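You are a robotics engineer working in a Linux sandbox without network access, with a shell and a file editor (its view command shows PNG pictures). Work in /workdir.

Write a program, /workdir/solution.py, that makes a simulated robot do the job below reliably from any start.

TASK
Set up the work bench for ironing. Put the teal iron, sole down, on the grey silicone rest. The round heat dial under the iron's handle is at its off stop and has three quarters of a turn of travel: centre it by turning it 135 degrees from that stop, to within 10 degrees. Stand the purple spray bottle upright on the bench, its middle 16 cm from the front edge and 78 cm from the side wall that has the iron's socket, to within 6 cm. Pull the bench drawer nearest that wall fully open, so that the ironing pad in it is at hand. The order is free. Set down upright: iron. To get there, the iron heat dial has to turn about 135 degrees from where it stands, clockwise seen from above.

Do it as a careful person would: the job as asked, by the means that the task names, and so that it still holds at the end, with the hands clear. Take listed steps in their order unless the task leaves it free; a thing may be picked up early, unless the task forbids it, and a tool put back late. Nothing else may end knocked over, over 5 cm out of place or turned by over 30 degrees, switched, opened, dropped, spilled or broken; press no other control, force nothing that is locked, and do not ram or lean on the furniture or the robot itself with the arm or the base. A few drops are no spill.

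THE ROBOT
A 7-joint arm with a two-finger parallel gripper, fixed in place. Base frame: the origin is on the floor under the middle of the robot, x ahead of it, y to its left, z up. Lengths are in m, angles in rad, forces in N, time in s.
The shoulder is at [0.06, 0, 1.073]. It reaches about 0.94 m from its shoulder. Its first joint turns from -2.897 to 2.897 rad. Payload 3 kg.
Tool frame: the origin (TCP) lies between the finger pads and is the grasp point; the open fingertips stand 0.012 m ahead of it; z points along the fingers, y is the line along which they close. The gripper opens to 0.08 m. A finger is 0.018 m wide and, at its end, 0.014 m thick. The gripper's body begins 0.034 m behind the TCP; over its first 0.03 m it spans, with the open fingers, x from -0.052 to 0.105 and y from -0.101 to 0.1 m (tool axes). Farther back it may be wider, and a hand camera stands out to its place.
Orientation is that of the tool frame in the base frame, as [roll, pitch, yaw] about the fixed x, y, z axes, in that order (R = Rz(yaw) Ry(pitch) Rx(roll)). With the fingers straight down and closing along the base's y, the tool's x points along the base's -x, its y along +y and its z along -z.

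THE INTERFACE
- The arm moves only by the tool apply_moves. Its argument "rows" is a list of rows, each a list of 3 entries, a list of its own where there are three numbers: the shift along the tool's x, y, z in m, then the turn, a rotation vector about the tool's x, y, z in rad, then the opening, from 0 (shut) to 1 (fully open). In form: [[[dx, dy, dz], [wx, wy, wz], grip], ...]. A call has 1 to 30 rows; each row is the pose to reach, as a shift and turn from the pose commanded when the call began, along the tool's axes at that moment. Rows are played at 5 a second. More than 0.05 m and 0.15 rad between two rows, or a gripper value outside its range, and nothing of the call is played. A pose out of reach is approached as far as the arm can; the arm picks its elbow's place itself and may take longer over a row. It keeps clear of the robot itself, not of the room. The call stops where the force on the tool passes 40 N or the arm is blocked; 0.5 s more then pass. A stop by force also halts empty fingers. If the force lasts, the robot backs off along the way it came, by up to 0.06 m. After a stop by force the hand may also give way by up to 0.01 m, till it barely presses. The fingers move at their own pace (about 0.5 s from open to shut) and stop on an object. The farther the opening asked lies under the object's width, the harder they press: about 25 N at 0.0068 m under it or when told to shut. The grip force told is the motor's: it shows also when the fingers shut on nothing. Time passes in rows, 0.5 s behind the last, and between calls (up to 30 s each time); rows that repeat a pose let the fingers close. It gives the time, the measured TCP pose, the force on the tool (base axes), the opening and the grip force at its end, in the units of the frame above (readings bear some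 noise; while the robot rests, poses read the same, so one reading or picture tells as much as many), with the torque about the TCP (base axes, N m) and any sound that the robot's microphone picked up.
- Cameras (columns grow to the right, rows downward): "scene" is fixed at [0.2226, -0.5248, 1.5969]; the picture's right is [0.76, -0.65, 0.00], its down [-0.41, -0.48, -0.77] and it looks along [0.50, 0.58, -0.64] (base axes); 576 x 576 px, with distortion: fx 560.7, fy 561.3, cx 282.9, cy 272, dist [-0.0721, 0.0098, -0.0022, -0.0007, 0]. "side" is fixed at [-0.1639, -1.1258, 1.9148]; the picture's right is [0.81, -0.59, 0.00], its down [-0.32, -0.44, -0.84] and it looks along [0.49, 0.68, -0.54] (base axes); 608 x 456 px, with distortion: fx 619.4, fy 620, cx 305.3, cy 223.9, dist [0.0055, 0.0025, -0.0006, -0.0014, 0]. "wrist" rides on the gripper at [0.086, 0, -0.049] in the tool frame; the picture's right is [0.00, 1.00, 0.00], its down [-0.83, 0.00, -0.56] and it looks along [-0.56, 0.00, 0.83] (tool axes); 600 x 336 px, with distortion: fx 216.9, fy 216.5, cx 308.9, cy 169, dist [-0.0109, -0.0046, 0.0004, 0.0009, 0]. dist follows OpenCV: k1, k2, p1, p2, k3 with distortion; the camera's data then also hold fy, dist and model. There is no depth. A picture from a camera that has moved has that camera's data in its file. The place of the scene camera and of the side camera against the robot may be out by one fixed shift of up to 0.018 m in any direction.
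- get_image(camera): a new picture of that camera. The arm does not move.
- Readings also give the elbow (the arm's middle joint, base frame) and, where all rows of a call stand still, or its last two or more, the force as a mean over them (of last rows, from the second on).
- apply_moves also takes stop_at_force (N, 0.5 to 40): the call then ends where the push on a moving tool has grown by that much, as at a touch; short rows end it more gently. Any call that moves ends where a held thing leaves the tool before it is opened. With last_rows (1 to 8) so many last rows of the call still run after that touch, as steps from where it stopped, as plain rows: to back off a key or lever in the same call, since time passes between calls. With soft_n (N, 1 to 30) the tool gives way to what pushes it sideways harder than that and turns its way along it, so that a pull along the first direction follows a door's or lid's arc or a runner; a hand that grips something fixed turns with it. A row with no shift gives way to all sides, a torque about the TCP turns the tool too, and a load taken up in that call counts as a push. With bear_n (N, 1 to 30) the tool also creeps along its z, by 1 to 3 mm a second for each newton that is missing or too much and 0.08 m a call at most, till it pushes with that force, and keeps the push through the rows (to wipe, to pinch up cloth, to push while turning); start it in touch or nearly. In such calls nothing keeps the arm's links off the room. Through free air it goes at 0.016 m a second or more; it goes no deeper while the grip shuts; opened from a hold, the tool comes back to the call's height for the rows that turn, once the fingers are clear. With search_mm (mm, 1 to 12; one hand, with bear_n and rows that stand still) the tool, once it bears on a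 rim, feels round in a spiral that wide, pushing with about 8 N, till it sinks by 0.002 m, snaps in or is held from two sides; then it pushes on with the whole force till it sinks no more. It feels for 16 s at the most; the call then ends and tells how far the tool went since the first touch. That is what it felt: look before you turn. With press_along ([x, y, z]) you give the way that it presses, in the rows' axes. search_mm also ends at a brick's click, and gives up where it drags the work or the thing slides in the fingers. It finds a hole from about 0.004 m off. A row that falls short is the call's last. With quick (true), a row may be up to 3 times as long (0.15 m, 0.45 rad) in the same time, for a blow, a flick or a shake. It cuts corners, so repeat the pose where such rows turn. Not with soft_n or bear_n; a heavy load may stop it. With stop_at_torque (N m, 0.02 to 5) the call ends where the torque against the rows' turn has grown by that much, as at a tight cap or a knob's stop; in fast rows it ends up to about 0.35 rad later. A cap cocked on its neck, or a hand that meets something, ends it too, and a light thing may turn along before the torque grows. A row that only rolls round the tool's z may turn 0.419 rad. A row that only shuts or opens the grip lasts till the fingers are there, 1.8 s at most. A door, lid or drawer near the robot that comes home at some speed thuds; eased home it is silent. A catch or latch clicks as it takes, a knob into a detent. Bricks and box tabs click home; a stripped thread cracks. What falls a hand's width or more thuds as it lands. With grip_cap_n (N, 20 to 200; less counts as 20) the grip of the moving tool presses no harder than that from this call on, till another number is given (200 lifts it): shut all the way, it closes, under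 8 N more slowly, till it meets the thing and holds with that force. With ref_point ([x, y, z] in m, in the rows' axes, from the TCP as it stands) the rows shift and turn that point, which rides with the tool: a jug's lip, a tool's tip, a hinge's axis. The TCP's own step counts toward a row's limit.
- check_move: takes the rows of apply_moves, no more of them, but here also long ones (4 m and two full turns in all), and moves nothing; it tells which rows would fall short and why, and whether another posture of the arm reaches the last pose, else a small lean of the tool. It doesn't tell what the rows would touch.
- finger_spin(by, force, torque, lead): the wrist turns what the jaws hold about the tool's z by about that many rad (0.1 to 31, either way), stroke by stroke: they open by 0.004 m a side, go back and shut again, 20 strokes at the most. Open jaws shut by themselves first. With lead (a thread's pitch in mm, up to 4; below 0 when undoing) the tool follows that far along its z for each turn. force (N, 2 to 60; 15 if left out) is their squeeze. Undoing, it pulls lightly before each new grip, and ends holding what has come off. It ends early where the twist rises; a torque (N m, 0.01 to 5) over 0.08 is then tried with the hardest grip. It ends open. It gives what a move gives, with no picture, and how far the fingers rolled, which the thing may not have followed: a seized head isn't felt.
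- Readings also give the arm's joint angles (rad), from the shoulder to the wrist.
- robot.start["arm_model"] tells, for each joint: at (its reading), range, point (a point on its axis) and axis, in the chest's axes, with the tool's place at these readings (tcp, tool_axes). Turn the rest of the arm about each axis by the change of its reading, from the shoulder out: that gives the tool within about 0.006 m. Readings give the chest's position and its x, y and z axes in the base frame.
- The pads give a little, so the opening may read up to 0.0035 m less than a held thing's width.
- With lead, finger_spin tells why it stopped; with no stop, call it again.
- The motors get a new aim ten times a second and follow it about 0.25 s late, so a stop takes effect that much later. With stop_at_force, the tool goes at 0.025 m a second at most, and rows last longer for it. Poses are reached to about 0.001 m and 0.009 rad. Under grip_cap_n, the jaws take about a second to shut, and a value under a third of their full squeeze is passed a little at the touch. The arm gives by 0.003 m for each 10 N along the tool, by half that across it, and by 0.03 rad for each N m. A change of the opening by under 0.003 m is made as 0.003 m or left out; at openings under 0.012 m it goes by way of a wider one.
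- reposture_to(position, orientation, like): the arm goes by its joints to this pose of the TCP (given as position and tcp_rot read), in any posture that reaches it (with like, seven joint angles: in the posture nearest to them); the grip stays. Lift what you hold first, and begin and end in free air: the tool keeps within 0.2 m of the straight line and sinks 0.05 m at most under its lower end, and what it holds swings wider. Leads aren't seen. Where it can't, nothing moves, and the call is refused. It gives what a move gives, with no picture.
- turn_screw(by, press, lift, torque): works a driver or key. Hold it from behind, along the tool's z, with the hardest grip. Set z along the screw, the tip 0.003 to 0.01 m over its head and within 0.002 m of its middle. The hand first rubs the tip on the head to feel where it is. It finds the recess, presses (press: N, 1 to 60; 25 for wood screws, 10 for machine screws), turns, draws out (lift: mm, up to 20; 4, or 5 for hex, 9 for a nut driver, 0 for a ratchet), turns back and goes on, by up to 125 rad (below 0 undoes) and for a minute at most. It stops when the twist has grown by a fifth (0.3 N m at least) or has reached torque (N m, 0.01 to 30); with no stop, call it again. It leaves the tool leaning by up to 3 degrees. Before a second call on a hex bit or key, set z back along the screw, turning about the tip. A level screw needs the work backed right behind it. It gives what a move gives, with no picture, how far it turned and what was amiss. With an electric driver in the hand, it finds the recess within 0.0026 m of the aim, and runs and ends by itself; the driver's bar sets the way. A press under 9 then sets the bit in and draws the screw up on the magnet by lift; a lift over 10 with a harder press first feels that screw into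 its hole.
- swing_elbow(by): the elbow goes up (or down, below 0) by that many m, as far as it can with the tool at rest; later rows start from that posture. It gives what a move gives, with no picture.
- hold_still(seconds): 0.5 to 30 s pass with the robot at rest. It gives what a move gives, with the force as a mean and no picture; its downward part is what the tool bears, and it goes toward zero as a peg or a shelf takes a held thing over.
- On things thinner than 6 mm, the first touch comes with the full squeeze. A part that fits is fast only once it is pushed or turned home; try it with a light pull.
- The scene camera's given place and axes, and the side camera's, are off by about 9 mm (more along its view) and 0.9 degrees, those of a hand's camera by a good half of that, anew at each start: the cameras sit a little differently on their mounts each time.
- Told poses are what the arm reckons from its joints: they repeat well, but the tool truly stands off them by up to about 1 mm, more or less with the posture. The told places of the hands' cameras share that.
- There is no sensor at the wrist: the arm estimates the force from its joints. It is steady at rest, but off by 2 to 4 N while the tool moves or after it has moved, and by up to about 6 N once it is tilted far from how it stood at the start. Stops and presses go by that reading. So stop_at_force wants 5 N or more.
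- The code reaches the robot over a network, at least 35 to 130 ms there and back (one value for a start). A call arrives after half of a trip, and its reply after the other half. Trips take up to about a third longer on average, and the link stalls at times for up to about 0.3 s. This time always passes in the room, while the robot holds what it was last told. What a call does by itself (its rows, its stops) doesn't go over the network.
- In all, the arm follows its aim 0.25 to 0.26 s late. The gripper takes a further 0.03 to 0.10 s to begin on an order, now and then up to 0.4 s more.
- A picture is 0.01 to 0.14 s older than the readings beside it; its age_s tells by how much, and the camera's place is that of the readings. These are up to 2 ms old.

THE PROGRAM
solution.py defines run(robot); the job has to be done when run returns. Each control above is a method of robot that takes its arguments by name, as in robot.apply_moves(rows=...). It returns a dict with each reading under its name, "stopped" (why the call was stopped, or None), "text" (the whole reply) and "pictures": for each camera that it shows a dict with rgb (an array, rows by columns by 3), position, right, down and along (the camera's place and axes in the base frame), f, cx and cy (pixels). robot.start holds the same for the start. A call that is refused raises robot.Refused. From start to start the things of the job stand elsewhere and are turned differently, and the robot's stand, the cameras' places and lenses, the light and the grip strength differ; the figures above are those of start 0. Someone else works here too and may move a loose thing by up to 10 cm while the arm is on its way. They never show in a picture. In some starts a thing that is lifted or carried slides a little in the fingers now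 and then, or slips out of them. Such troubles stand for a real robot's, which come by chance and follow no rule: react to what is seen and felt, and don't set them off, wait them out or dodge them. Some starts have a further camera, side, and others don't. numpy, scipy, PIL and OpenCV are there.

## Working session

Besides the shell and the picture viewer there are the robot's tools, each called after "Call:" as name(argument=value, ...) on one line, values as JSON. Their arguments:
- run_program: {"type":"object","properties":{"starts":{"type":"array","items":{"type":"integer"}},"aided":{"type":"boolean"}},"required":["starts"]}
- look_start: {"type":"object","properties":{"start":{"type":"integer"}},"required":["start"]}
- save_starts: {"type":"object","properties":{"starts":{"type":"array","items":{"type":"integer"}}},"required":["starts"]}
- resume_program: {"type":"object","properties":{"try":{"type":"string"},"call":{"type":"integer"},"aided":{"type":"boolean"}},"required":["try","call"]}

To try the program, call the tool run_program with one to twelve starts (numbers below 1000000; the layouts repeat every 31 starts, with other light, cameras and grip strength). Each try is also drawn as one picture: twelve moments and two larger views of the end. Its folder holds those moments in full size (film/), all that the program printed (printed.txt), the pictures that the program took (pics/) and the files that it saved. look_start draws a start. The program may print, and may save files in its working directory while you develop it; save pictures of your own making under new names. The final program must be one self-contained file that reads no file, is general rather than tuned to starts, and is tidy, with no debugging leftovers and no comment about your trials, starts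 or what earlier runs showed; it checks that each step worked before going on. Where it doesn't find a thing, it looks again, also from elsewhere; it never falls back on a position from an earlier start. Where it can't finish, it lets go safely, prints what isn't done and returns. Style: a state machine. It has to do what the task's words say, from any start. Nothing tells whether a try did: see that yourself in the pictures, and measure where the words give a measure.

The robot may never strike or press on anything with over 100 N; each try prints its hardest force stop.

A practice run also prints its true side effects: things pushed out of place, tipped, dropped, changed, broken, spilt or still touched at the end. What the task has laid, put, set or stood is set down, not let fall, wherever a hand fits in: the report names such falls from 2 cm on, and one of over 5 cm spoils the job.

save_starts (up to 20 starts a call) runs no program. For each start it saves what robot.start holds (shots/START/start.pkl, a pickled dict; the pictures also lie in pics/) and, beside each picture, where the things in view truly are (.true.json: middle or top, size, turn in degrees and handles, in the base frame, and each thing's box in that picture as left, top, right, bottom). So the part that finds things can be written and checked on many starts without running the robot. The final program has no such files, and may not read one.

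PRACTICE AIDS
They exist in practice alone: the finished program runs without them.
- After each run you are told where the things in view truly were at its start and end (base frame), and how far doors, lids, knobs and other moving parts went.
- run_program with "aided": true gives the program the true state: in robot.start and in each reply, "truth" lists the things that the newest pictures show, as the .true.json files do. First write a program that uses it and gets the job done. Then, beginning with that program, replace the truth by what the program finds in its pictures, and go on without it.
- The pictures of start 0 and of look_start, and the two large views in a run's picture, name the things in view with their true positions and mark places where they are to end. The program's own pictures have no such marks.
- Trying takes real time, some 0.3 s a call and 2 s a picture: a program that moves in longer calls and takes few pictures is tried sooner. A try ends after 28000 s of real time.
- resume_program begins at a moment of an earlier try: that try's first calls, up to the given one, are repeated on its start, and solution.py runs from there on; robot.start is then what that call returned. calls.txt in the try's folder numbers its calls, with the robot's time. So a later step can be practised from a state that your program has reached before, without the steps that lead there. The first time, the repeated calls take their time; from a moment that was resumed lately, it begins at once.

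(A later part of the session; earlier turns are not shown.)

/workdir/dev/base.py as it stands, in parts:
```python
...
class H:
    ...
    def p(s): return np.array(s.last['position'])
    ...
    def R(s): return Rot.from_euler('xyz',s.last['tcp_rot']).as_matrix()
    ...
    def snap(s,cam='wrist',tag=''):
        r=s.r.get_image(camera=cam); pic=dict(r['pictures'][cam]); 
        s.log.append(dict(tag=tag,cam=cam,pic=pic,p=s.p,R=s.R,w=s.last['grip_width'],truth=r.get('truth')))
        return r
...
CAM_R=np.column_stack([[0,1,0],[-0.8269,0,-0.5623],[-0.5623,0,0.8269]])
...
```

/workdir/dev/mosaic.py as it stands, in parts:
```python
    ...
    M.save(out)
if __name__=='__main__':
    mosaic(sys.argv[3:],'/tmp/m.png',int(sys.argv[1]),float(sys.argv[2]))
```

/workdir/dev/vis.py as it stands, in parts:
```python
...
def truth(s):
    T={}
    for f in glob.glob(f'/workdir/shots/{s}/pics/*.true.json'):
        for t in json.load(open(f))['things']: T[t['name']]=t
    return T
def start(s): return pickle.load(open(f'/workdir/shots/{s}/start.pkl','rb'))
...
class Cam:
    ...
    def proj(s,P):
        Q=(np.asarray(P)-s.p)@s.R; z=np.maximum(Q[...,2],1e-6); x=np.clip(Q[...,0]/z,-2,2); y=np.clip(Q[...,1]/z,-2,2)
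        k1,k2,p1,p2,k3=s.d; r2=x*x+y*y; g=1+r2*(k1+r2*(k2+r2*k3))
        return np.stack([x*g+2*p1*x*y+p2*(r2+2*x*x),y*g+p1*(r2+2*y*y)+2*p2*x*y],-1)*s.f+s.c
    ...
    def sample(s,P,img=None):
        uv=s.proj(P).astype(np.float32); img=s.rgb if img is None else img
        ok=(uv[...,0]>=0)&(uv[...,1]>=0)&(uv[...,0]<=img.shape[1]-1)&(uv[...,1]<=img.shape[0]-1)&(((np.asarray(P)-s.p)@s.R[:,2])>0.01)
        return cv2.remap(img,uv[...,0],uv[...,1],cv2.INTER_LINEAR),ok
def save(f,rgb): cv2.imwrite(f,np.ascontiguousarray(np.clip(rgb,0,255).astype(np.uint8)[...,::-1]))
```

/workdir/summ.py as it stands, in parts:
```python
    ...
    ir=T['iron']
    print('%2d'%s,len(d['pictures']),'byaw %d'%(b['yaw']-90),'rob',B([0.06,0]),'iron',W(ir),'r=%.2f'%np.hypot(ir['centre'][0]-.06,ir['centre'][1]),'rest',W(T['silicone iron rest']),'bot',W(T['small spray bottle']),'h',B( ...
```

View /tmp/m.png

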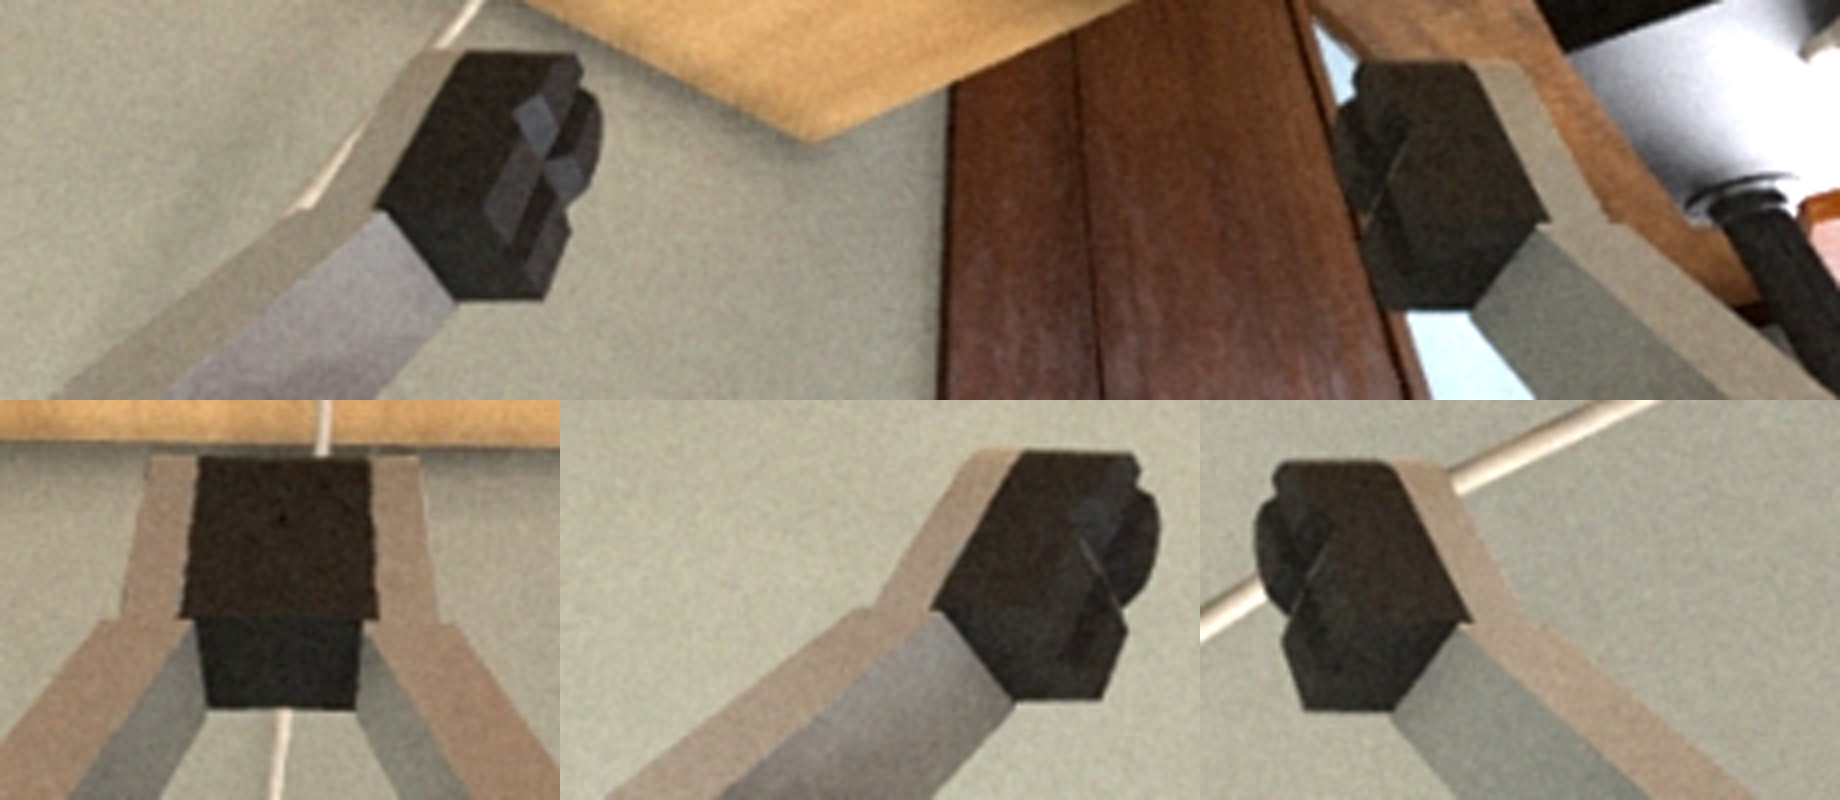

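```bash
cd /workdir; cat > dev/calib1.py <<'E'
import sys; sys.path.insert(0,'/workdir/dev')
from vis import *
from scipy.optimize import least_squares
def logs(*runs):
    L=[]
    for r in runs: L+=[x for x in pickle.load(open(f'/workdir/runs/{r}/log.pkl','rb')) if x['cam']=='wrist']
    return L
def chroma(rgb):
    l=np.log(cv2.GaussianBlur(rgb.astype(np.float32),(0,0),0.8)+4); return l[...,0]-l[...,1],l[...,2]-l[...,1]
def samp(img,line): return cv2.remap(img,line[...,0].astype(np.float32),line[...,1].astype(np.float32),cv2.INTER_LINEAR,borderMode=cv2.BORDER_REPLICATE)
def edges(rgb,member,px,n,reach):
    t=np.arange(-reach-4,reach+4.1,0.5); line=px[:,None]+t[:,None]*n[:,None]
    m=samp(member,line); c=np.cumsum(np.c_[np.zeros(len(m)),m],1); k=np.arange(8,len(t)-8)
    step=((c[:,k]-c[:,k-7])-(c[:,k+8]-c[:,k+1]))/7
    i=np.argmax(step-0.1*np.abs(t[k])/reach,1); s=step[np.arange(len(i)),i]; off=t[k][i]
    w=np.arange(-3.5,3.6,0.5)
    for _ in range(2):
        col=samp(rgb,px[:,None]+(off[:,None]+w)[...,None]*n[:,None]); a=col[:,:4].mean(1); b=col[:,-4:].mean(1); d=a-b
        al=np.clip(np.einsum('ntc,nc->nt',col[:,3:-3]-b[:,None],d)/(np.sum(d*d,1)[:,None]+1e-6),0,1)
        off=off+(al.mean(1)-0.5)*4.5
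    e=px+off[:,None]*n; h,wd=member.shape
    ok=(s>0.6)&(e[:,0]>5)&(e[:,1]>5)&(e[:,0]<wd-6)&(e[:,1]<h-6)
    return e,ok,b
def boxpts(a,b): return np.array([[x,y,z] for x in (a[0],b[0]) for y in (a[1],b[1]) for z in (a[2],b[2])])
def outline(c,parts,occ=(),sp=4):
    polys=[];H=[]
    for P in list(parts)+list(occ):
        uv=c.proj(P).astype(np.float32); h=cv2.convexHull(uv,returnPoints=False)[:,0]; polys.append(uv[h]); H.append(h)
    pts=[];ns=[];idx=[]
    for k,P in enumerate(parts):
        h=H[k]; cen=polys[k].mean(0)
        for a,b in zip(h,np.roll(h,-1)):
            ua,ub=c.proj(P[[a,b]]); L=np.linalg.norm(ub-ua); m=int(min(L,400)/sp)
            if m<1: continue
            t=(np.arange(m)+0.5)/m; Q=P[a]+t[:,None]*(P[b]-P[a]); uv=c.proj(Q); d=c.proj(Q+1e-3*(P[b]-P[a]))-uv; d/=np.linalg.norm(d,axis=1)[:,None]+1e-12
            n=np.c_[d[:,1],-d[:,0]]; n*=np.sign(np.sum(n*(uv-cen),1))[:,None]
            for q,u,nn,tt in zip(Q,uv,n,t):
                if all(cv2.pointPolygonTest(pl,tuple(map(float,u+nn*1.0)),True)<(0 if j<len(parts) else -4) for j,pl in enumerate(polys) if j!=k): pts.append(q); ns.append(nn); idx.append((k,a,b,tt))
    return np.array(pts).reshape(-1,3),np.array(ns).reshape(-1,2),np.array(idx).reshape(-1,4)
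def rest_parts(slab=0.006,rim=0.012,w=0.07,l=0.148,rw=0.006):
    return [boxpts([-l,-w,0],[l,w,slab]),boxpts([-l,-w,0],[l,-w+rw,rim]),boxpts([-l,w-rw,0],[l,w,rim])]
if __name__=='__main__':
    L=logs('003_start1','004_start1','005_start1')
    x=np.zeros(6+4); g0=np.array([0.006,0.012,0.07,0.148])
    o=np.array([0.7,0.25,0.76])
    for reach in (12,6,3,3):
        M=[]
        for l in L:
            c=Cam(l['pic'],x[:3],x[3:6]); a,b=chroma(c.rgb); s=(a*0.21-b*0.33)/0.39
            grey=np.clip((0.28-s)/0.15,0,1).astype(np.float32)
            parts=[p+o for p in rest_parts(*(g0+x[6:]))]
            if (((parts[0]-c.p)@c.R[:,2])<0.03).any(): continue
            P,n,idx=outline(c,parts)
            if len(P)==0: continue
            e,ok,out=edges(c.rgb.astype(np.float32),grey,c.proj(P),n,reach)
            M.append((l,idx[ok],n[ok],e[ok]))
        def res(x,sep=False):
            parts=np.array(rest_parts(*(g0+x[6:])))+o; r=[]
            for l,idx,n,e in M:
                k,a,b=idx[:,:3].astype(int).T; P=parts[k,a]+idx[:,3:]*(parts[k,b]-parts[k,a])
                r.append(np.sum((Cam(l['pic'],x[:3],x[3:6]).proj(P)-e)*n,1))
            return r if sep else np.concatenate(r+[x[6:]/0.0005])
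        x=least_squares(res,x,loss='cauchy',f_scale=reach/6,x_scale=1e-3).x
        print(reach,(x*1000).round(2),np.median(np.abs(res(x))))
    print([(len(r),round(float(np.median(np.abs(r))),2)) for r in res(x,True) if len(r)])
    np.save('/workdir/dev/mount1.npy',x[:6])
E
python3 dev/calib1.py
```

```text
12 [  5.37  -4.56  12.24 -11.48  -0.08 -12.03  -2.72  -5.9   -1.72  -0.62] 1.0072978723327208
6 [  4.74  -5.04  15.62 -10.18   1.63 -12.06  -3.7   -9.09  -2.4   -1.29] 0.8651311677740361
3 [  4.18  -4.44  16.28  -8.05   2.02 -11.08  -4.07  -9.84  -2.61  -1.33] 0.7398231709629464
3 [  4.48  -4.45  16.22  -8.07   1.34 -11.3   -3.9   -9.66  -2.55  -1.33] 0.7507461259938852
[(159, 0.49), (231, 0.81), (258, 0.43), (260, 0.29), (185, 0.53), (241, 0.65), (188, 0.85), (76, 1.17), (70, 2.5), (29, 1.21), (18, 1.85), (18, 1.78), (94, 0.21), (205, 0.62), (206, 0.76), (168, 1.11), (137, 1.47), (138, 3.81), (165, 0.35), (152, 1.24), (137, 0.97), (124, 0.39), (143, 0.21), (184, 0.73), (213, 2.11), (42, 0.6), (199, 1.79), (151, 0.62), (120, 2.15), (139, 0.39)]
```

```bash
cd /workdir; cat > /tmp/a.py <<'E'
import sys; sys.path.insert(0,'/workdir/dev')
from calib1 import *
L=logs('003_start1','004_start1','005_start1')
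def fit(L,free,show=False):
    x=np.zeros(6+4+4); g0=np.array([0.006,0.012,0.07,0.148]); o=np.array([0.7,0.25,0.76])
    def cam(l,x):
        c=Cam(l['pic'],x[:3],x[3:6]); c.f=c.f*(1+x[10]); c.c=c.c+x[11:13]*200; c.d=c.d+[x[13],0,0,0,0]; return c
    for reach in (12,6,3,3):
        M=[]
        for l in L:
            c=cam(l,x); a,b=chroma(c.rgb); s=(a*0.21-b*0.33)/0.39
            grey=(np.clip((0.28-s)/0.15,0,1)*(a>-0.08)*(b<0.1)).astype(np.float32)
            parts=[p+o for p in rest_parts(*(g0+x[6:10]))]
            if (((parts[0]-c.p)@c.R[:,2])<0.03).any(): continue
            P,n,idx=outline(c,parts)
            if len(P)==0: continue
            e,ok,out=edges(c.rgb.astype(np.float32),grey,c.proj(P),n,reach)
            ok&=(np.log((out[:,2]+4)/(out[:,1]+4))<-0.25)
            if ok.sum()>20: M.append((l,idx[ok],n[ok],e[ok]))
        def res(x,sep=False):
            parts=np.array(rest_parts(*(g0+x[6:10])))+o; r=[]
            for l,idx,n,e in M:
                k,a,b=idx[:,:3].astype(int).T; P=parts[k,a]+idx[:,3:]*(parts[k,b]-parts[k,a])
                r.append(np.sum((cam(l,x).proj(P)-e)*n,1))
            return r if sep else np.concatenate(r+[x[6:10]/0.0005,x[10:]/free])
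        x=least_squares(res,x,loss='soft_l1',f_scale=reach/6,x_scale=1e-3).x
    print((x*1000).round(2),np.median(np.abs(res(x))))
    print([(len(r),round(float(np.median(np.abs(r))),2)) for r in res(x,True) if len(r)])
    if show:
        ims=[]
        for (l,idx,n,e),r in list(zip(M,res(x,True)))[::3][:9]:
            im=cv2.resize(l['pic']['rgb'],None,fx=1,fy=1).copy()
            for ee,nn,rr in zip(e,n,r): cv2.line(im,tuple(np.round(ee).astype(int)),tuple(np.round(ee+nn*rr*10).astype(int)),(255,255,0))
            ims.append(im)
        while len(ims)<9: ims.append(ims[0]*0)
        save('/tmp/m.png',np.vstack([np.hstack(ims[i:i+3]) for i in (0,3,6)]))
    return x
fit(L,1e-6,True); fit(L,1)
E
python3 /tmp/a.py
```

```text
[  5.82  -4.83  15.06 -11.32  -1.31 -14.1   -1.91  -7.54  -2.43  -1.8
  -0.     0.    -0.     0.  ] 0.7339796916372024
[(157, 0.48), (209, 0.83), (244, 0.48), (229, 0.66), (162, 0.49), (198, 0.67), (185, 1.03), (74, 1.38), (60, 1.47), (30, 2.15), (94, 0.3), (210, 0.61), (184, 0.62), (166, 0.99), (127, 1.46), (105, 3.63), (163, 0.29), (150, 1.24), (137, 1.29), (120, 0.18), (145, 0.18), (173, 0.65), (124, 1.71), (40, 0.84), (188, 1.33), (105, 0.49), (117, 2.32), (139, 0.57)]
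[  8.94  -6.82  20.63   2.96  -0.18 -14.68  -1.9   -7.57  -1.73  -1.
 -19.69  11.55 -24.16  -3.73] 0.6690017366166853
[(158, 0.47), (207, 0.57), (246, 0.57), (224, 0.55), (150, 0.32), (195, 0.34), (185, 0.66), (75, 1.18), (62, 0.44), (30, 1.56), (23, 2.43), (24, 2.34), (94, 0.24), (207, 0.38), (191, 0.79), (166, 0.99), (129, 1.43), (110, 3.49), (164, 0.39), (150, 1.33), (137, 1.33), (124, 0.39), (139, 0.29), (170, 0.75), (122, 1.67), (40, 0.55), (189, 0.95), (113, 0.41), (117, 2.24), (139, 0.55)]
```

View /tmp/m.png

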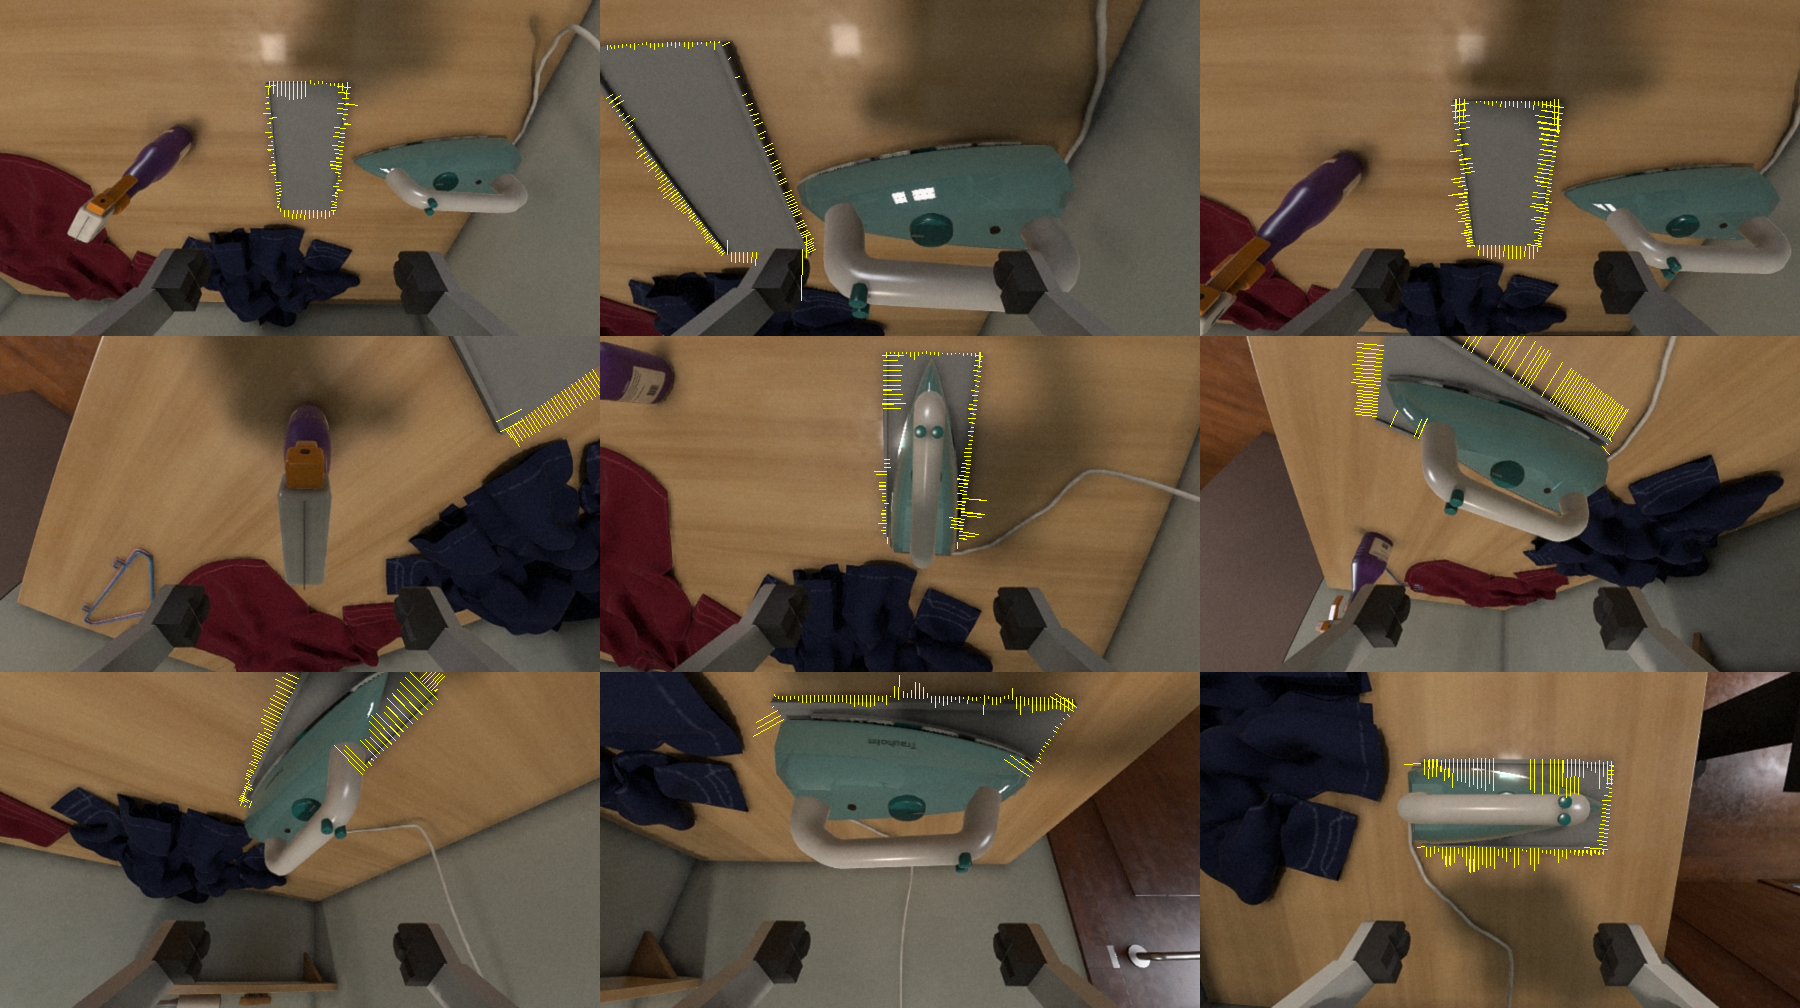

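```bash
cd /workdir; cat > dev/ba.py <<'E'
import sys; sys.path.insert(0,'/workdir/dev')
from calib1 import *
def ba(L,free=1e-6,verbose=True):
    sift=cv2.SIFT_create(contrastThreshold=0.012,enable_precise_upscale=True)
    F=[]
    for l in L:
        g=cv2.cvtColor(l['pic']['rgb'],cv2.COLOR_RGB2GRAY); g=(255*(g/255.)**0.6).astype(np.uint8)
        m=np.full(g.shape,255,np.uint8); m[240:,60:520]=0
        k,d=sift.detectAndCompute(g,m); F.append((np.array([p.pt for p in k]),d))
    bf=cv2.BFMatcher(); PA=[]
    for i in range(len(L)):
        for j in range(i):
            if np.linalg.norm(L[i]['pic']['position']-L[j]['pic']['position'])<0.03: continue
            mm=[a for a,b in bf.knnMatch(F[i][1],F[j][1],k=2) if a.distance<0.65*b.distance]
            if len(mm)>=4: PA.append((i,j,F[i][0][[m.queryIdx for m in mm]],F[j][0][[m.trainIdx for m in mm]]))
    def cam(l,x):
        c=Cam(l['pic'],x[:3],x[3:6]); c.f=c.f*(1+x[6]); c.c=c.c+x[7:9]*200; c.d=c.d+[x[9],0,0,0,0]; return c
    def res(x):
        C=[cam(l,x) for l in L]; r=[]
        for i,j,a,b in PA:
            ra=C[i].ray(a); rb=C[j].ray(b); t=C[i].p-C[j].p
            na=np.cross(t,rb); nb=np.cross(t,ra); e=np.sum(ra*na,1)
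            r.append(217*e/np.sqrt(((na@C[i].R)[:,:2]**2).sum(1)+((nb@C[j].R)[:,:2]**2).sum(1)))
        return np.concatenate(r+[x[6:]/free])
    x=np.zeros(10)
    for fs in (3,1,0.4):
        s=least_squares(res,x,loss='cauchy',f_scale=fs,x_scale=1e-3); x=s.x
    if verbose: print(len(PA),len(s.fun),(x*1000).round(2),np.median(np.abs(s.fun)),(np.sqrt(np.diag(np.linalg.inv(s.jac.T@s.jac)))*300).round(2))
    return x
if __name__=='__main__':
    L=logs('003_start1','004_start1','005_start1')
    x=ba(L[-17:]); ba(L[-17:],1); np.save('/workdir/dev/mount1.npy',x[:6]); ba(L[:12])
E
python3 dev/ba.py
```

```text
118 1172 [  2.81  -0.11   8.39  -4.34   2.22 -10.41   0.    -0.    -0.     0.  ] 6.549551194681925 [0.21 0.28 0.45 0.59 0.64 0.48 0.   0.   0.   0.  ]
118 1172 [-6.62232843e+06 -1.03031200e+04  8.41901000e+03  4.40570000e+02
  2.10438000e+03  9.43720000e+02  7.68653630e+05  1.30670418e+06
  2.00000000e-02  7.09450000e+02] 0.007854192545890686 [4.33747047e+07 6.78007800e+04 5.25143500e+04 8.64180000e+02
 1.98020000e+03 9.05170000e+02 8.04006970e+05 7.25006072e+06
 3.00000000e+02 6.01858000e+03]
42 443 [ 4.93 -5.37 30.52 -4.88  3.17 -8.38  0.    0.   -0.    0.  ] 5.717261502458149 [ 2.5  16.42 24.29  1.61  1.45  1.62  0.    0.    0.    0.  ]
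```

```bash
cd /workdir; cat > /tmp/a.py <<'E'
import sys; sys.path.insert(0,'/workdir/dev')
from calib1 import *
L=logs('005_start1'); x=np.load('dev/mount1.npy')
pts=dict(lamp=[0.77,0.25,0.84],c1=[0.552,0.18,0.76],c2=[0.552,0.32,0.76],c3=[0.848,0.18,0.76],c4=[0.848,0.32,0.76])
rows=[]
for l in L:
    c=Cam(l['pic'],x[:3],x[3:6]); row=[]
    for k,p in pts.items():
        uv=c.proj(p); K=4
        M=np.array([[K,0,60-uv[0]*K],[0,K,60-uv[1]*K]]); im=cv2.warpAffine(np.clip(c.rgb*1.5,0,255).astype(np.uint8),M,(120,120),flags=cv2.INTER_CUBIC)
        if k!='lamp':
            for P in rest_parts():
                P=P+[0.7,0.25,0.76]
                for i in range(8):
                    for j in (1,2,4):
                        if i&j: continue
                        t=np.linspace(0,1,200)[:,None]; q=(c.proj(P[i]+t*(P[i|j]-P[i]))-uv)*K+60
                        if np.abs(q).max()<1e5 and (j!=1): 
                            for a in q[::2 if j==4 else 12]: cv2.circle(im,tuple(np.round(a).astype(int)),0,(255,255,0))
        else: cv2.drawMarker(im,(60,60),(255,255,0),0,8)
        row.append(im)
    rows.append(np.vstack(row))
save('/tmp/m.png',np.hstack(rows))
E
python3 /tmp/a.py
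```

```text
(no output)
```

View /tmp/m.png

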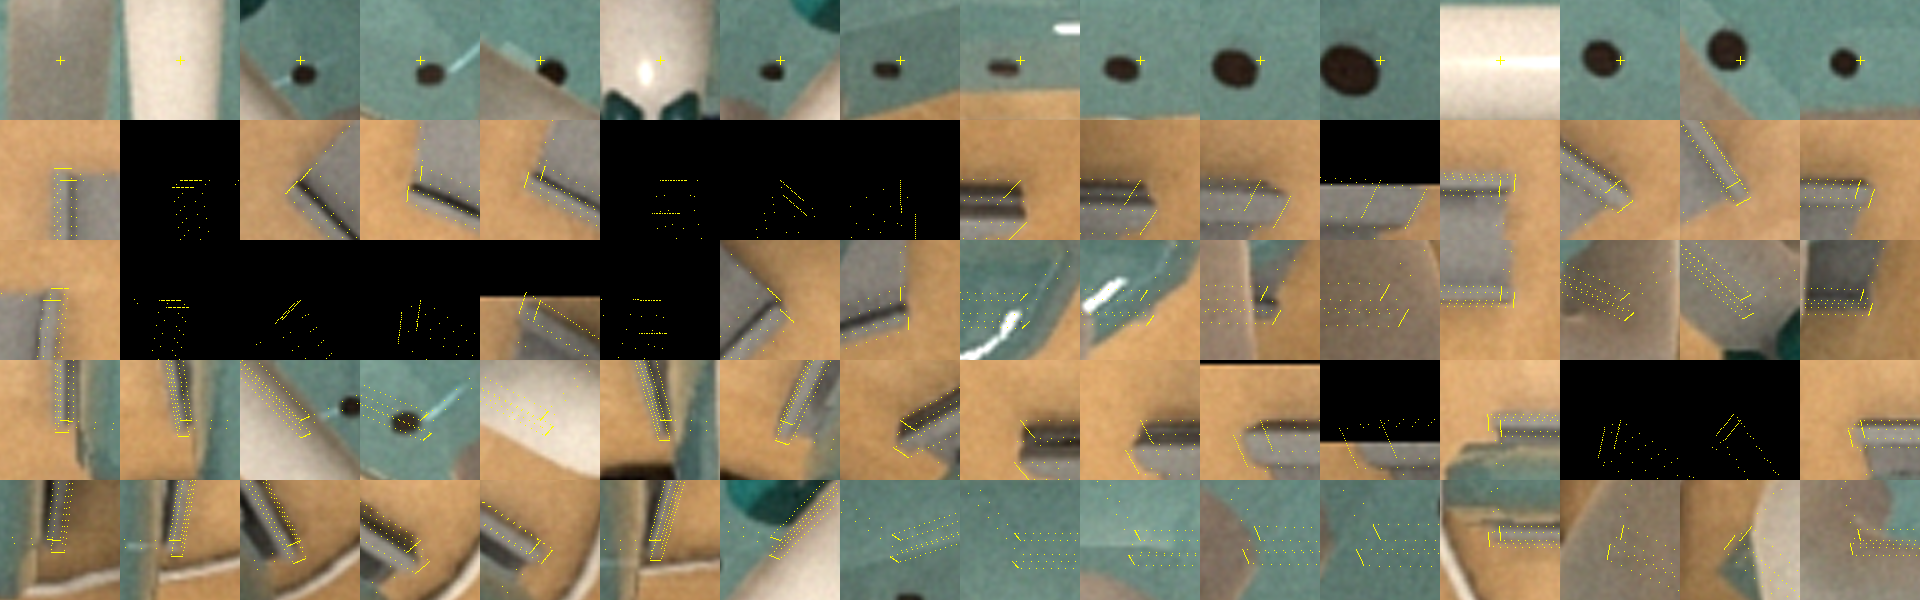

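```bash
cd /workdir; cp /tmp/a.py /tmp/b.py; cat > /tmp/a.py <<'E'
import sys; sys.path.insert(0,'/workdir/dev')
from calib1 import *
L=logs('003_start1','004_start1','005_start1')
def fit(L,free,show=False):
    x=np.zeros(6+4+4+3); x[:6]=np.load('dev/mount1.npy'); g0=np.array([0.006,0.012,0.07,0.145]); o=np.array([0.7,0.25,0.76])
    def cam(l,x):
        c=Cam(l['pic'],x[:3],x[3:6]); c.f=c.f*(1+x[10]); c.c=c.c+x[11:13]*200; c.d=c.d+[x[13],0,0,0,0]; return c
    for reach in (4,3,3,3):
        M=[]
        for l in L:
            c=cam(l,x); a,b=chroma(c.rgb); s=(a*0.21-b*0.33)/0.39
            grey=(np.clip((0.28-s)/0.15,0,1)*(a>-0.08)*(b<0.1)).astype(np.float32)
            parts=[p+o+x[14:] for p in rest_parts(*(g0+x[6:10]))]
            if (((parts[0]-c.p)@c.R[:,2])<0.03).any(): continue
            P,n,idx=outline(c,parts)
            if len(P)==0: continue
            e,ok,out=edges(c.rgb.astype(np.float32),grey,c.proj(P),n,reach)
            ok&=(np.log((out[:,2]+4)/(out[:,1]+4))<-0.25)
            if ok.sum()>20: M.append((l,idx[ok],n[ok],e[ok]))
        def res(x,sep=False):
            parts=np.array(rest_parts(*(g0+x[6:10])))+o+x[14:]; r=[]
            for l,idx,n,e in M:
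                k,a,b=idx[:,:3].astype(int).T; P=parts[k,a]+idx[:,3:]*(parts[k,b]-parts[k,a])
                r.append(np.sum((cam(l,x).proj(P)-e)*n,1))
            return r if sep else np.concatenate(r+[x[6:10]/0.0005,x[10:14]/free,x[14:]/0.0005])
        x=least_squares(res,x,loss='soft_l1',f_scale=reach/6,x_scale=1e-3).x
    print((x*1000).round(2),np.median(np.abs(res(x))))
    print([(len(r),round(float(np.median(np.abs(r))),2)) for r in res(x,True) if len(r)])
    return x
np.set_printoptions(linewidth=200,suppress=True)
fit(L,1e-6,True); fit(L[-16:],1e-6); fit(L[-16:],1); fit(L[:8],1e-6)
for l in L: print(l['pic']['age_s'],end=' ')
E
python3 /tmp/a.py
```

```text
[  5.15  -4.01  14.07  -8.84  -2.19 -13.73  -3.71  -9.29  -1.67   0.35  -0.     0.    -0.     0.    -1.45  -1.22   2.12] 0.8257190586634061
[(156, 0.45), (208, 0.75), (244, 0.4), (225, 0.48), (158, 0.55), (195, 0.76), (183, 0.97), (74, 1.44), (68, 1.35), (30, 0.82), (94, 0.67), (211, 0.38), (192, 0.64), (166, 0.97), (130, 1.12), (122, 2.63), (215, 0.6), (151, 1.37), (135, 1.56), (122, 0.45), (141, 0.76), (175, 0.68), (145, 2.97), (36, 1.68), (191, 0.91), (118, 1.57), (120, 0.67), (137, 1.12)]
[  5.49  -3.64   6.37 -14.15  -3.55 -16.35  -0.17  -1.53  -1.1    3.56  -0.     0.     0.     0.    -0.62  -1.43  -1.1 ] 0.8474900183593412
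[(182, 0.95), (163, 0.99), (109, 0.92), (116, 2.39), (174, 0.73), (126, 0.89), (118, 0.9), (115, 0.27), (146, 0.26), (177, 0.72), (128, 1.26), (37, 0.32), (189, 0.84), (106, 1.1), (118, 1.05), (132, 1.31)]
[  5.25  -3.21   3.82 -11.61   1.92 -14.86   0.2   -1.1   -1.26   3.06   5.86   7.31  -0.34  13.41  -0.55  -1.6   -1.18] 0.8379497292836462
[(184, 0.82), (163, 0.88), (111, 0.83), (115, 2.14), (176, 0.98), (121, 0.9), (117, 0.75), (119, 0.43), (145, 0.25), (177, 0.76), (133, 1.22), (37, 0.5), (188, 0.8), (118, 1.22), (119, 0.92), (128, 1.21)]
[  4.55  -4.25  19.4  -10.82  -1.58 -12.14  -4.8  -10.75  -2.08   0.21  -0.    -0.    -0.     0.     0.02   0.02   0.06] 0.3750707786309525
[(158, 0.34), (211, 0.39), (242, 0.45), (224, 0.32), (152, 0.33), (200, 0.33), (185, 0.42), (72, 0.79)]
0.051 0.033 0.024 0.039 0.02 0.026 0.029 0.032 0.03 0.018 0.022 0.029 0.035 0.026 0.026 0.047 0.037 0.038 0.022 0.034 0.04 0.028 0.05 0.039 0.032 0.02 0.041 0.049 0.038 0.028 0.029 0.027 0.036 0.026 0.045 
```

```bash
cd /workdir; cat > dev/pads.py <<'E'
import sys; sys.path.insert(0,'/workdir/dev')
from calib1 import *
np.set_printoptions(linewidth=200,suppress=True)
CAM_P=np.array([0.0863,0,-0.0495]); CAM_R=Rot.from_rotvec([-0.4675,-0.4675,1.5197]).as_matrix()
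def toolcam(pic,x):
    p=dict(pic); p.update(position=CAM_P,right=CAM_R[:,0],down=CAM_R[:,1],along=CAM_R[:,2]); return Cam(p,x[:3],x[3:6])
def segs(g,w):
    h,zt,zb,t,t2,h2=g; S=[]
    for s in (-1,1):
        y=w/2
        for a,b in (([h,y+.002,zt],[h,y+t-.002,zt]),([h,y+t,zb+.002],[h,y+t,zt-.002]),([h-.003,y+t2,zb],[-h2+.003,y+t2,zb]),([-h2,y+.002,zb],[-h2,y+t2-.002,zb])):
            S.append([np.array(a)*[1,s,1],np.array(b)*[1,s,1],np.array([0,(y+t/2)*s,0.003])])
    return np.array(S)
T=np.linspace(0,1,6)
def pts(g,w):
    S=segs(g,w); return (S[:,None,0]+T[:,None]*(S[:,None,1]-S[:,None,0])).reshape(-1,3)
def normals(c,g,w):
    S=c.proj(segs(g,w)); d=S[:,1]-S[:,0]; d/=np.linalg.norm(d,axis=1)[:,None]; n=np.c_[d[:,1],-d[:,0]]
    n*=np.sign(np.sum(n*(S[:,0]-S[:,2]),1))[:,None]; return np.repeat(n,len(T),0)
def dark(rgb):
    l=np.log(cv2.GaussianBlur(rgb.astype(np.float32),(0,0),0.7).mean(2)+6); return (-l/0.7).astype(np.float32)
G0=np.array([0.0088,0.012,-0.0055,0.0088,0.0082,0.0088])
def coarse(pic,w,g):
    D=dark(pic['rgb']); best=None
    for dz in np.arange(-0.014,0.0141,0.002):
        c=toolcam(pic,np.r_[0,0,dz,0,0,0]); px=c.proj(pts(g,w)); n=normals(c,g,w)
        sh=np.stack(np.meshgrid(np.arange(-24,25.),np.arange(-24,25.)),-1).reshape(-1,1,2)
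        sc=np.clip(samp(D,px-2*n+sh)-samp(D,px+2*n+sh),-.5,1).mean(1); i=sc.argmax()
        if best is None or sc[i]>best[0]: best=(sc[i],np.r_[-sh[i,0]*0.095/217,dz,0,0,0])
    return best
if __name__=='__main__':
    items=[(s,start(s)['pictures']['wrist'],0.08) for s in range(40)]
    L=logs('003_start1','004_start1','005_start1','006_start1')
    items+=[(1,l['pic'],l['w']) for l in L if l['w']<0.001 or l['w']>0.079][::2]
    X=np.zeros((40,6)); sc=[]
    for s,pic,w in items[:40]: q,X[s]=coarse(pic,w,G0); sc.append(q)
    print(np.round(sc,2))
    g=G0.copy()
    for reach in (4,3,2):
        M=[]
        for s,pic,w in items:
            c=toolcam(pic,X[s]); n=normals(c,g,w); e,ok,_=edges(pic['rgb'].astype(np.float32),dark(pic['rgb']),c.proj(pts(g,w)),n,reach); M.append((s,pic,w,n,e,ok))
        def res(v,sep=False):
            g=v[:6]; X=v[6:].reshape(-1,6)
            r=[np.sum((toolcam(pic,X[s]).proj(pts(g,w))-e)*n,1)[ok] for s,pic,w,n,e,ok in M]
            return r if sep else np.concatenate(r+[0.3*(X/[.003,.003,.004,.005,.005,.005]).ravel(),0.3*(g-G0)/0.001])
        v=least_squares(res,np.r_[g,X.ravel()],loss='soft_l1',f_scale=0.5,x_scale=1e-3,max_nfev=12).x; g=v[:6]; X=v[6:].reshape(-1,6)
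        print((g*1000).round(2))
    print((X*1000).round(1)[:12]); print(X.mean(0)*1000,X.std(0)*1000)
    print([(len(r),round(float(np.median(np.abs(r))),2)) for r in res(v,True)])
E
time python3 dev/pads.py
```

```text
[0.68 0.58 0.58 0.61 0.8  0.71 0.65 0.53 0.45 0.68 0.75 0.69 0.67 0.69 0.76 0.67 0.66 0.73 0.71 0.71 0.77 0.7  0.38 0.79 0.74 0.54 0.68 0.76 0.53 0.64 0.58 0.61 0.64 0.65 0.66 0.71 0.58 0.63 0.65
 0.68]
[10.32  8.88 -5.24  8.14  8.35  8.78]
[ 8.72  9.69 -5.38  7.93  6.84  7.89]
[ 8.79  9.68 -5.39  7.95  6.83  7.82]
[[  -2.2   -3.6   -6.2   67.9   -7.4    4.1]
 [   2.7   -0.7   11.3  -12.5    1.2  -10.3]
 [   6.7   -5.7    9.6    1.9  -90.9   75.6]
 [  -5.1   -0.3   -8.9   28.2   -9.7    1.4]
 [  -4.5   -2.2   -8.6    3.8    7.9  -14.9]
 [   1.4    2.8    2.2   -4.6   -8.3   -0.4]
 [  17.6    1.2   -1.1   14.9 -172.8   79.8]
 [  -9.7   -1.7    4.5    0.6   16.2   -5. ]
 [  -0.1    1.     5.7    2.2   -0.2   -0. ]
 [  -1.5   -1.9    5.5   -9.1    2.3    6.7]
 [  -0.1   -0.6    4.6    4.7    1.3   -7.4]
 [   1.4   -1.6   13.9  -11.1   -3.     0.9]]
[ -0.40396111   0.01934564   0.94258884   6.32421013 -11.61767846   7.29930966] [ 4.48974552  2.69292949  7.21457246 18.82982897 33.13649621 20.33332986]
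[(40, 0.74), (42, 0.11), (33, 0.55), (34, 1.35), (44, 0.17), (42, 0.15), (34, 0.59), (26, 0.07), (27, 0.11), (48, 0.15), (45, 0.12), (42, 0.16), (43, 0.08), (48, 0.1), (42, 0.08), (42, 0.08), (48, 0.18), (42, 0.11), (37, 1.46), (42, 0.08), (42, 0.13), (36, 0.1), (24, 0.11), (39, 0.16), (41, 0.61), (36, 0.12), (32, 0.62), (48, 0.12), (42, 0.15), (34, 1.27), (29, 0.09), (34, 1.36), (42, 0.82), (42, 0.15), (40, 0.13), (32, 0.76), (42, 0.1), (46, 0.17), (48, 0.19), (46, 0.15), (39, 0.1), (36, 0.13), (46, 0.12), (42, 0.13), (45, 0.13), (33, 0.11), (48, 0.09), (48, 0.12), (39, 0.15), (47, 0.11), (30, 0.13), (48, 0.07), (48, 0.1), (48, 0.07), (43, 0.14), (48, 0.11), (36, 0.18), (48, 0.16)]
real	0m56.787s
user	1m2.601s
sys	0m0.421s
```

```bash
cd /workdir; cat > /tmp/a.py <<'E'
import sys; sys.path.insert(0,'/workdir/dev')
from calib1 import *
np.set_printoptions(linewidth=220,suppress=True)
x=np.array([3.0,-1.0,9.0,-7,1.5,-11])/1000
L=logs('005_start1'); L6=logs('006_start1'); L4=logs('004_start1'); L3=logs('003_start1')
def rect(l,o,a,b,na,nb,res=0.0006):
    c=Cam(l['pic'],x[:3],x[3:6]); A,B=np.meshgrid(np.arange(*na,res),np.arange(nb[1],nb[0],-res))
    im,ok=c.sample(np.array(o)+A[...,None]*np.array(a)+B[...,None]*np.array(b)); im=np.clip(im*1.6,0,255).astype(np.uint8)
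    for t in np.arange(np.ceil(na[0]/0.02)*0.02,na[1],0.02):
        j=int((t-na[0])/res); im[::6,j]=(255,255,0); cv2.putText(im,'%d'%round(t*100),(j-8,10),0,0.35,(255,255,255))
    for t in np.arange(np.ceil(nb[0]/0.02)*0.02,nb[1],0.02):
        i=min(int((nb[1]-t)/res),len(im)-1); im[i,::6]=(255,255,0); cv2.putText(im,'%d'%round(t*100),(0,i+4),0,0.35,(255,255,255))
    return im
o=[0.7005,0.25,0.766]
a=rect(L6[1],o,[-1,0,0],[0,0,1],(-.17,.17),(-.02,.17))
b=rect(L[8],o,[-1,0,0],[0,0,1],(-.17,.17),(-.02,.17))
c=rect(L[12],o,[-1,0,0],[0,1,0],(-.17,.17),(-.095,.095))
d=rect(L[11],[0.7005,0.25,0.84],[-1,0,0],[0,1,0],(-.17,.17),(-.095,.095))
e=rect(L6[0],o,[-1,0,0],[0,0,1],(-.17,.17),(-.02,.17))
f=rect(L[12],[0.7005,0.25,0.895],[-1,0,0],[0,1,0],(-.17,.17),(-.095,.095))
save('/tmp/m.png',np.vstack([np.hstack([a,b,e]),np.hstack([c,d,f])]))
E
python3 /tmp/a.py
```

```text
(no output)
```

View /tmp/m.png

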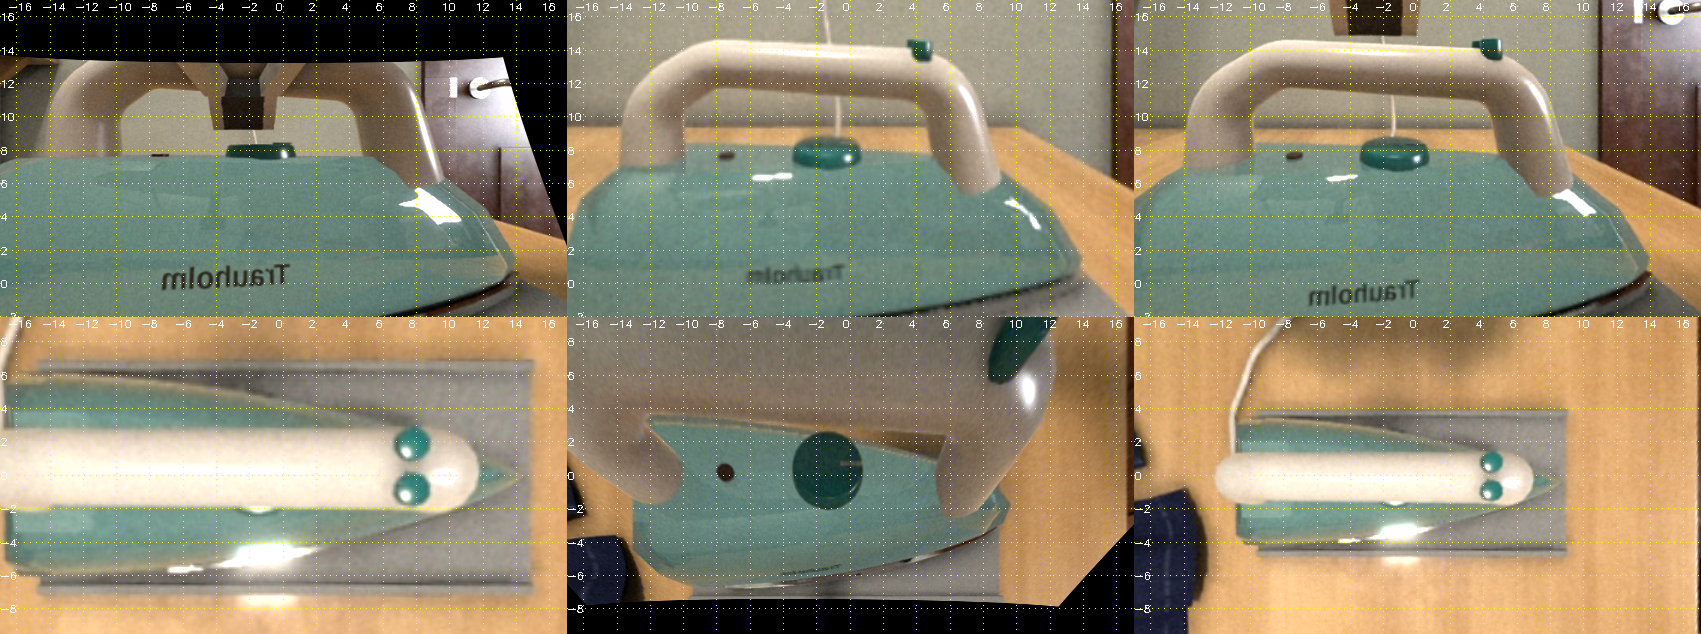

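```bash
cd /workdir; cat > /tmp/a.py <<'E'
import sys; sys.path.insert(0,'/workdir/dev')
from calib1 import *
def rect(c,o,a,b,na,nb,res=0.0006):
    A,B=np.meshgrid(np.arange(*na,res),np.arange(nb[1],nb[0],-res))
    im,ok=c.sample(np.array(o)+A[...,None]*np.array(a)+B[...,None]*np.array(b)); im=np.clip(im*1.4,0,255).astype(np.uint8)
    for t in np.arange(np.ceil(na[0]/0.02)*0.02,na[1],0.02):
        j=int((t-na[0])/res); im[::6,j]=(255,255,0); cv2.putText(im,'%d'%round(t*100),(j-8,10),0,0.35,(255,255,255))
    for t in np.arange(np.ceil(nb[0]/0.02)*0.02,nb[1],0.02):
        i=min(int((nb[1]-t)/res),len(im)-1); im[i,::6]=(255,255,0); cv2.putText(im,'%d'%round(t*100),(0,i+4),0,0.35,(255,255,255))
    return im
C=[]
for s in range(40):
    t=truth(s%31)['small spray bottle']; R=Rot.from_euler('z',t['yaw'],degrees=True).as_matrix(); o=np.array(t['centre']); o[2]=0.76
    for n,p in start(s)['pictures'].items():
        c=Cam(p); d=o+[0,0,0.1]-c.p; D=np.linalg.norm(d); d=d/D@R
        if n!='wrist' and abs(c.proj(o+[0,0,.1])-c.c).max()<200: C.append((abs(d[1])-0.1*D,abs(d[0])-0.1*D,c,o,R))
a=[rect(c,o,-R[:,0],[0,0,1],(-.07,.07),(-.03,.25)) for _,_,c,o,R in sorted(C,key=lambda k:-k[0])[:4]]
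a+=[rect(c,o,R[:,1],[0,0,1],(-.07,.07),(-.03,.25)) for _,_,c,o,R in sorted(C,key=lambda k:-k[1])[:2]]
x=np.array([3.0,-1.0,9.0,-7,1.5,-11])/1000
L4=logs('004_start1'); R=Rot.from_euler('z',-46,degrees=True).as_matrix()
a+=[rect(Cam(l['pic'],x[:3],x[3:]),[0.661,-0.002,0.985],R[:,1],-R[:,0],(-.07,.07),(-.14,.14)) for l in L4[:2]]
save('/tmp/m.png',np.hstack([i[:466] for i in a]))
E
python3 /tmp/a.py
```

```text
(no output)
```

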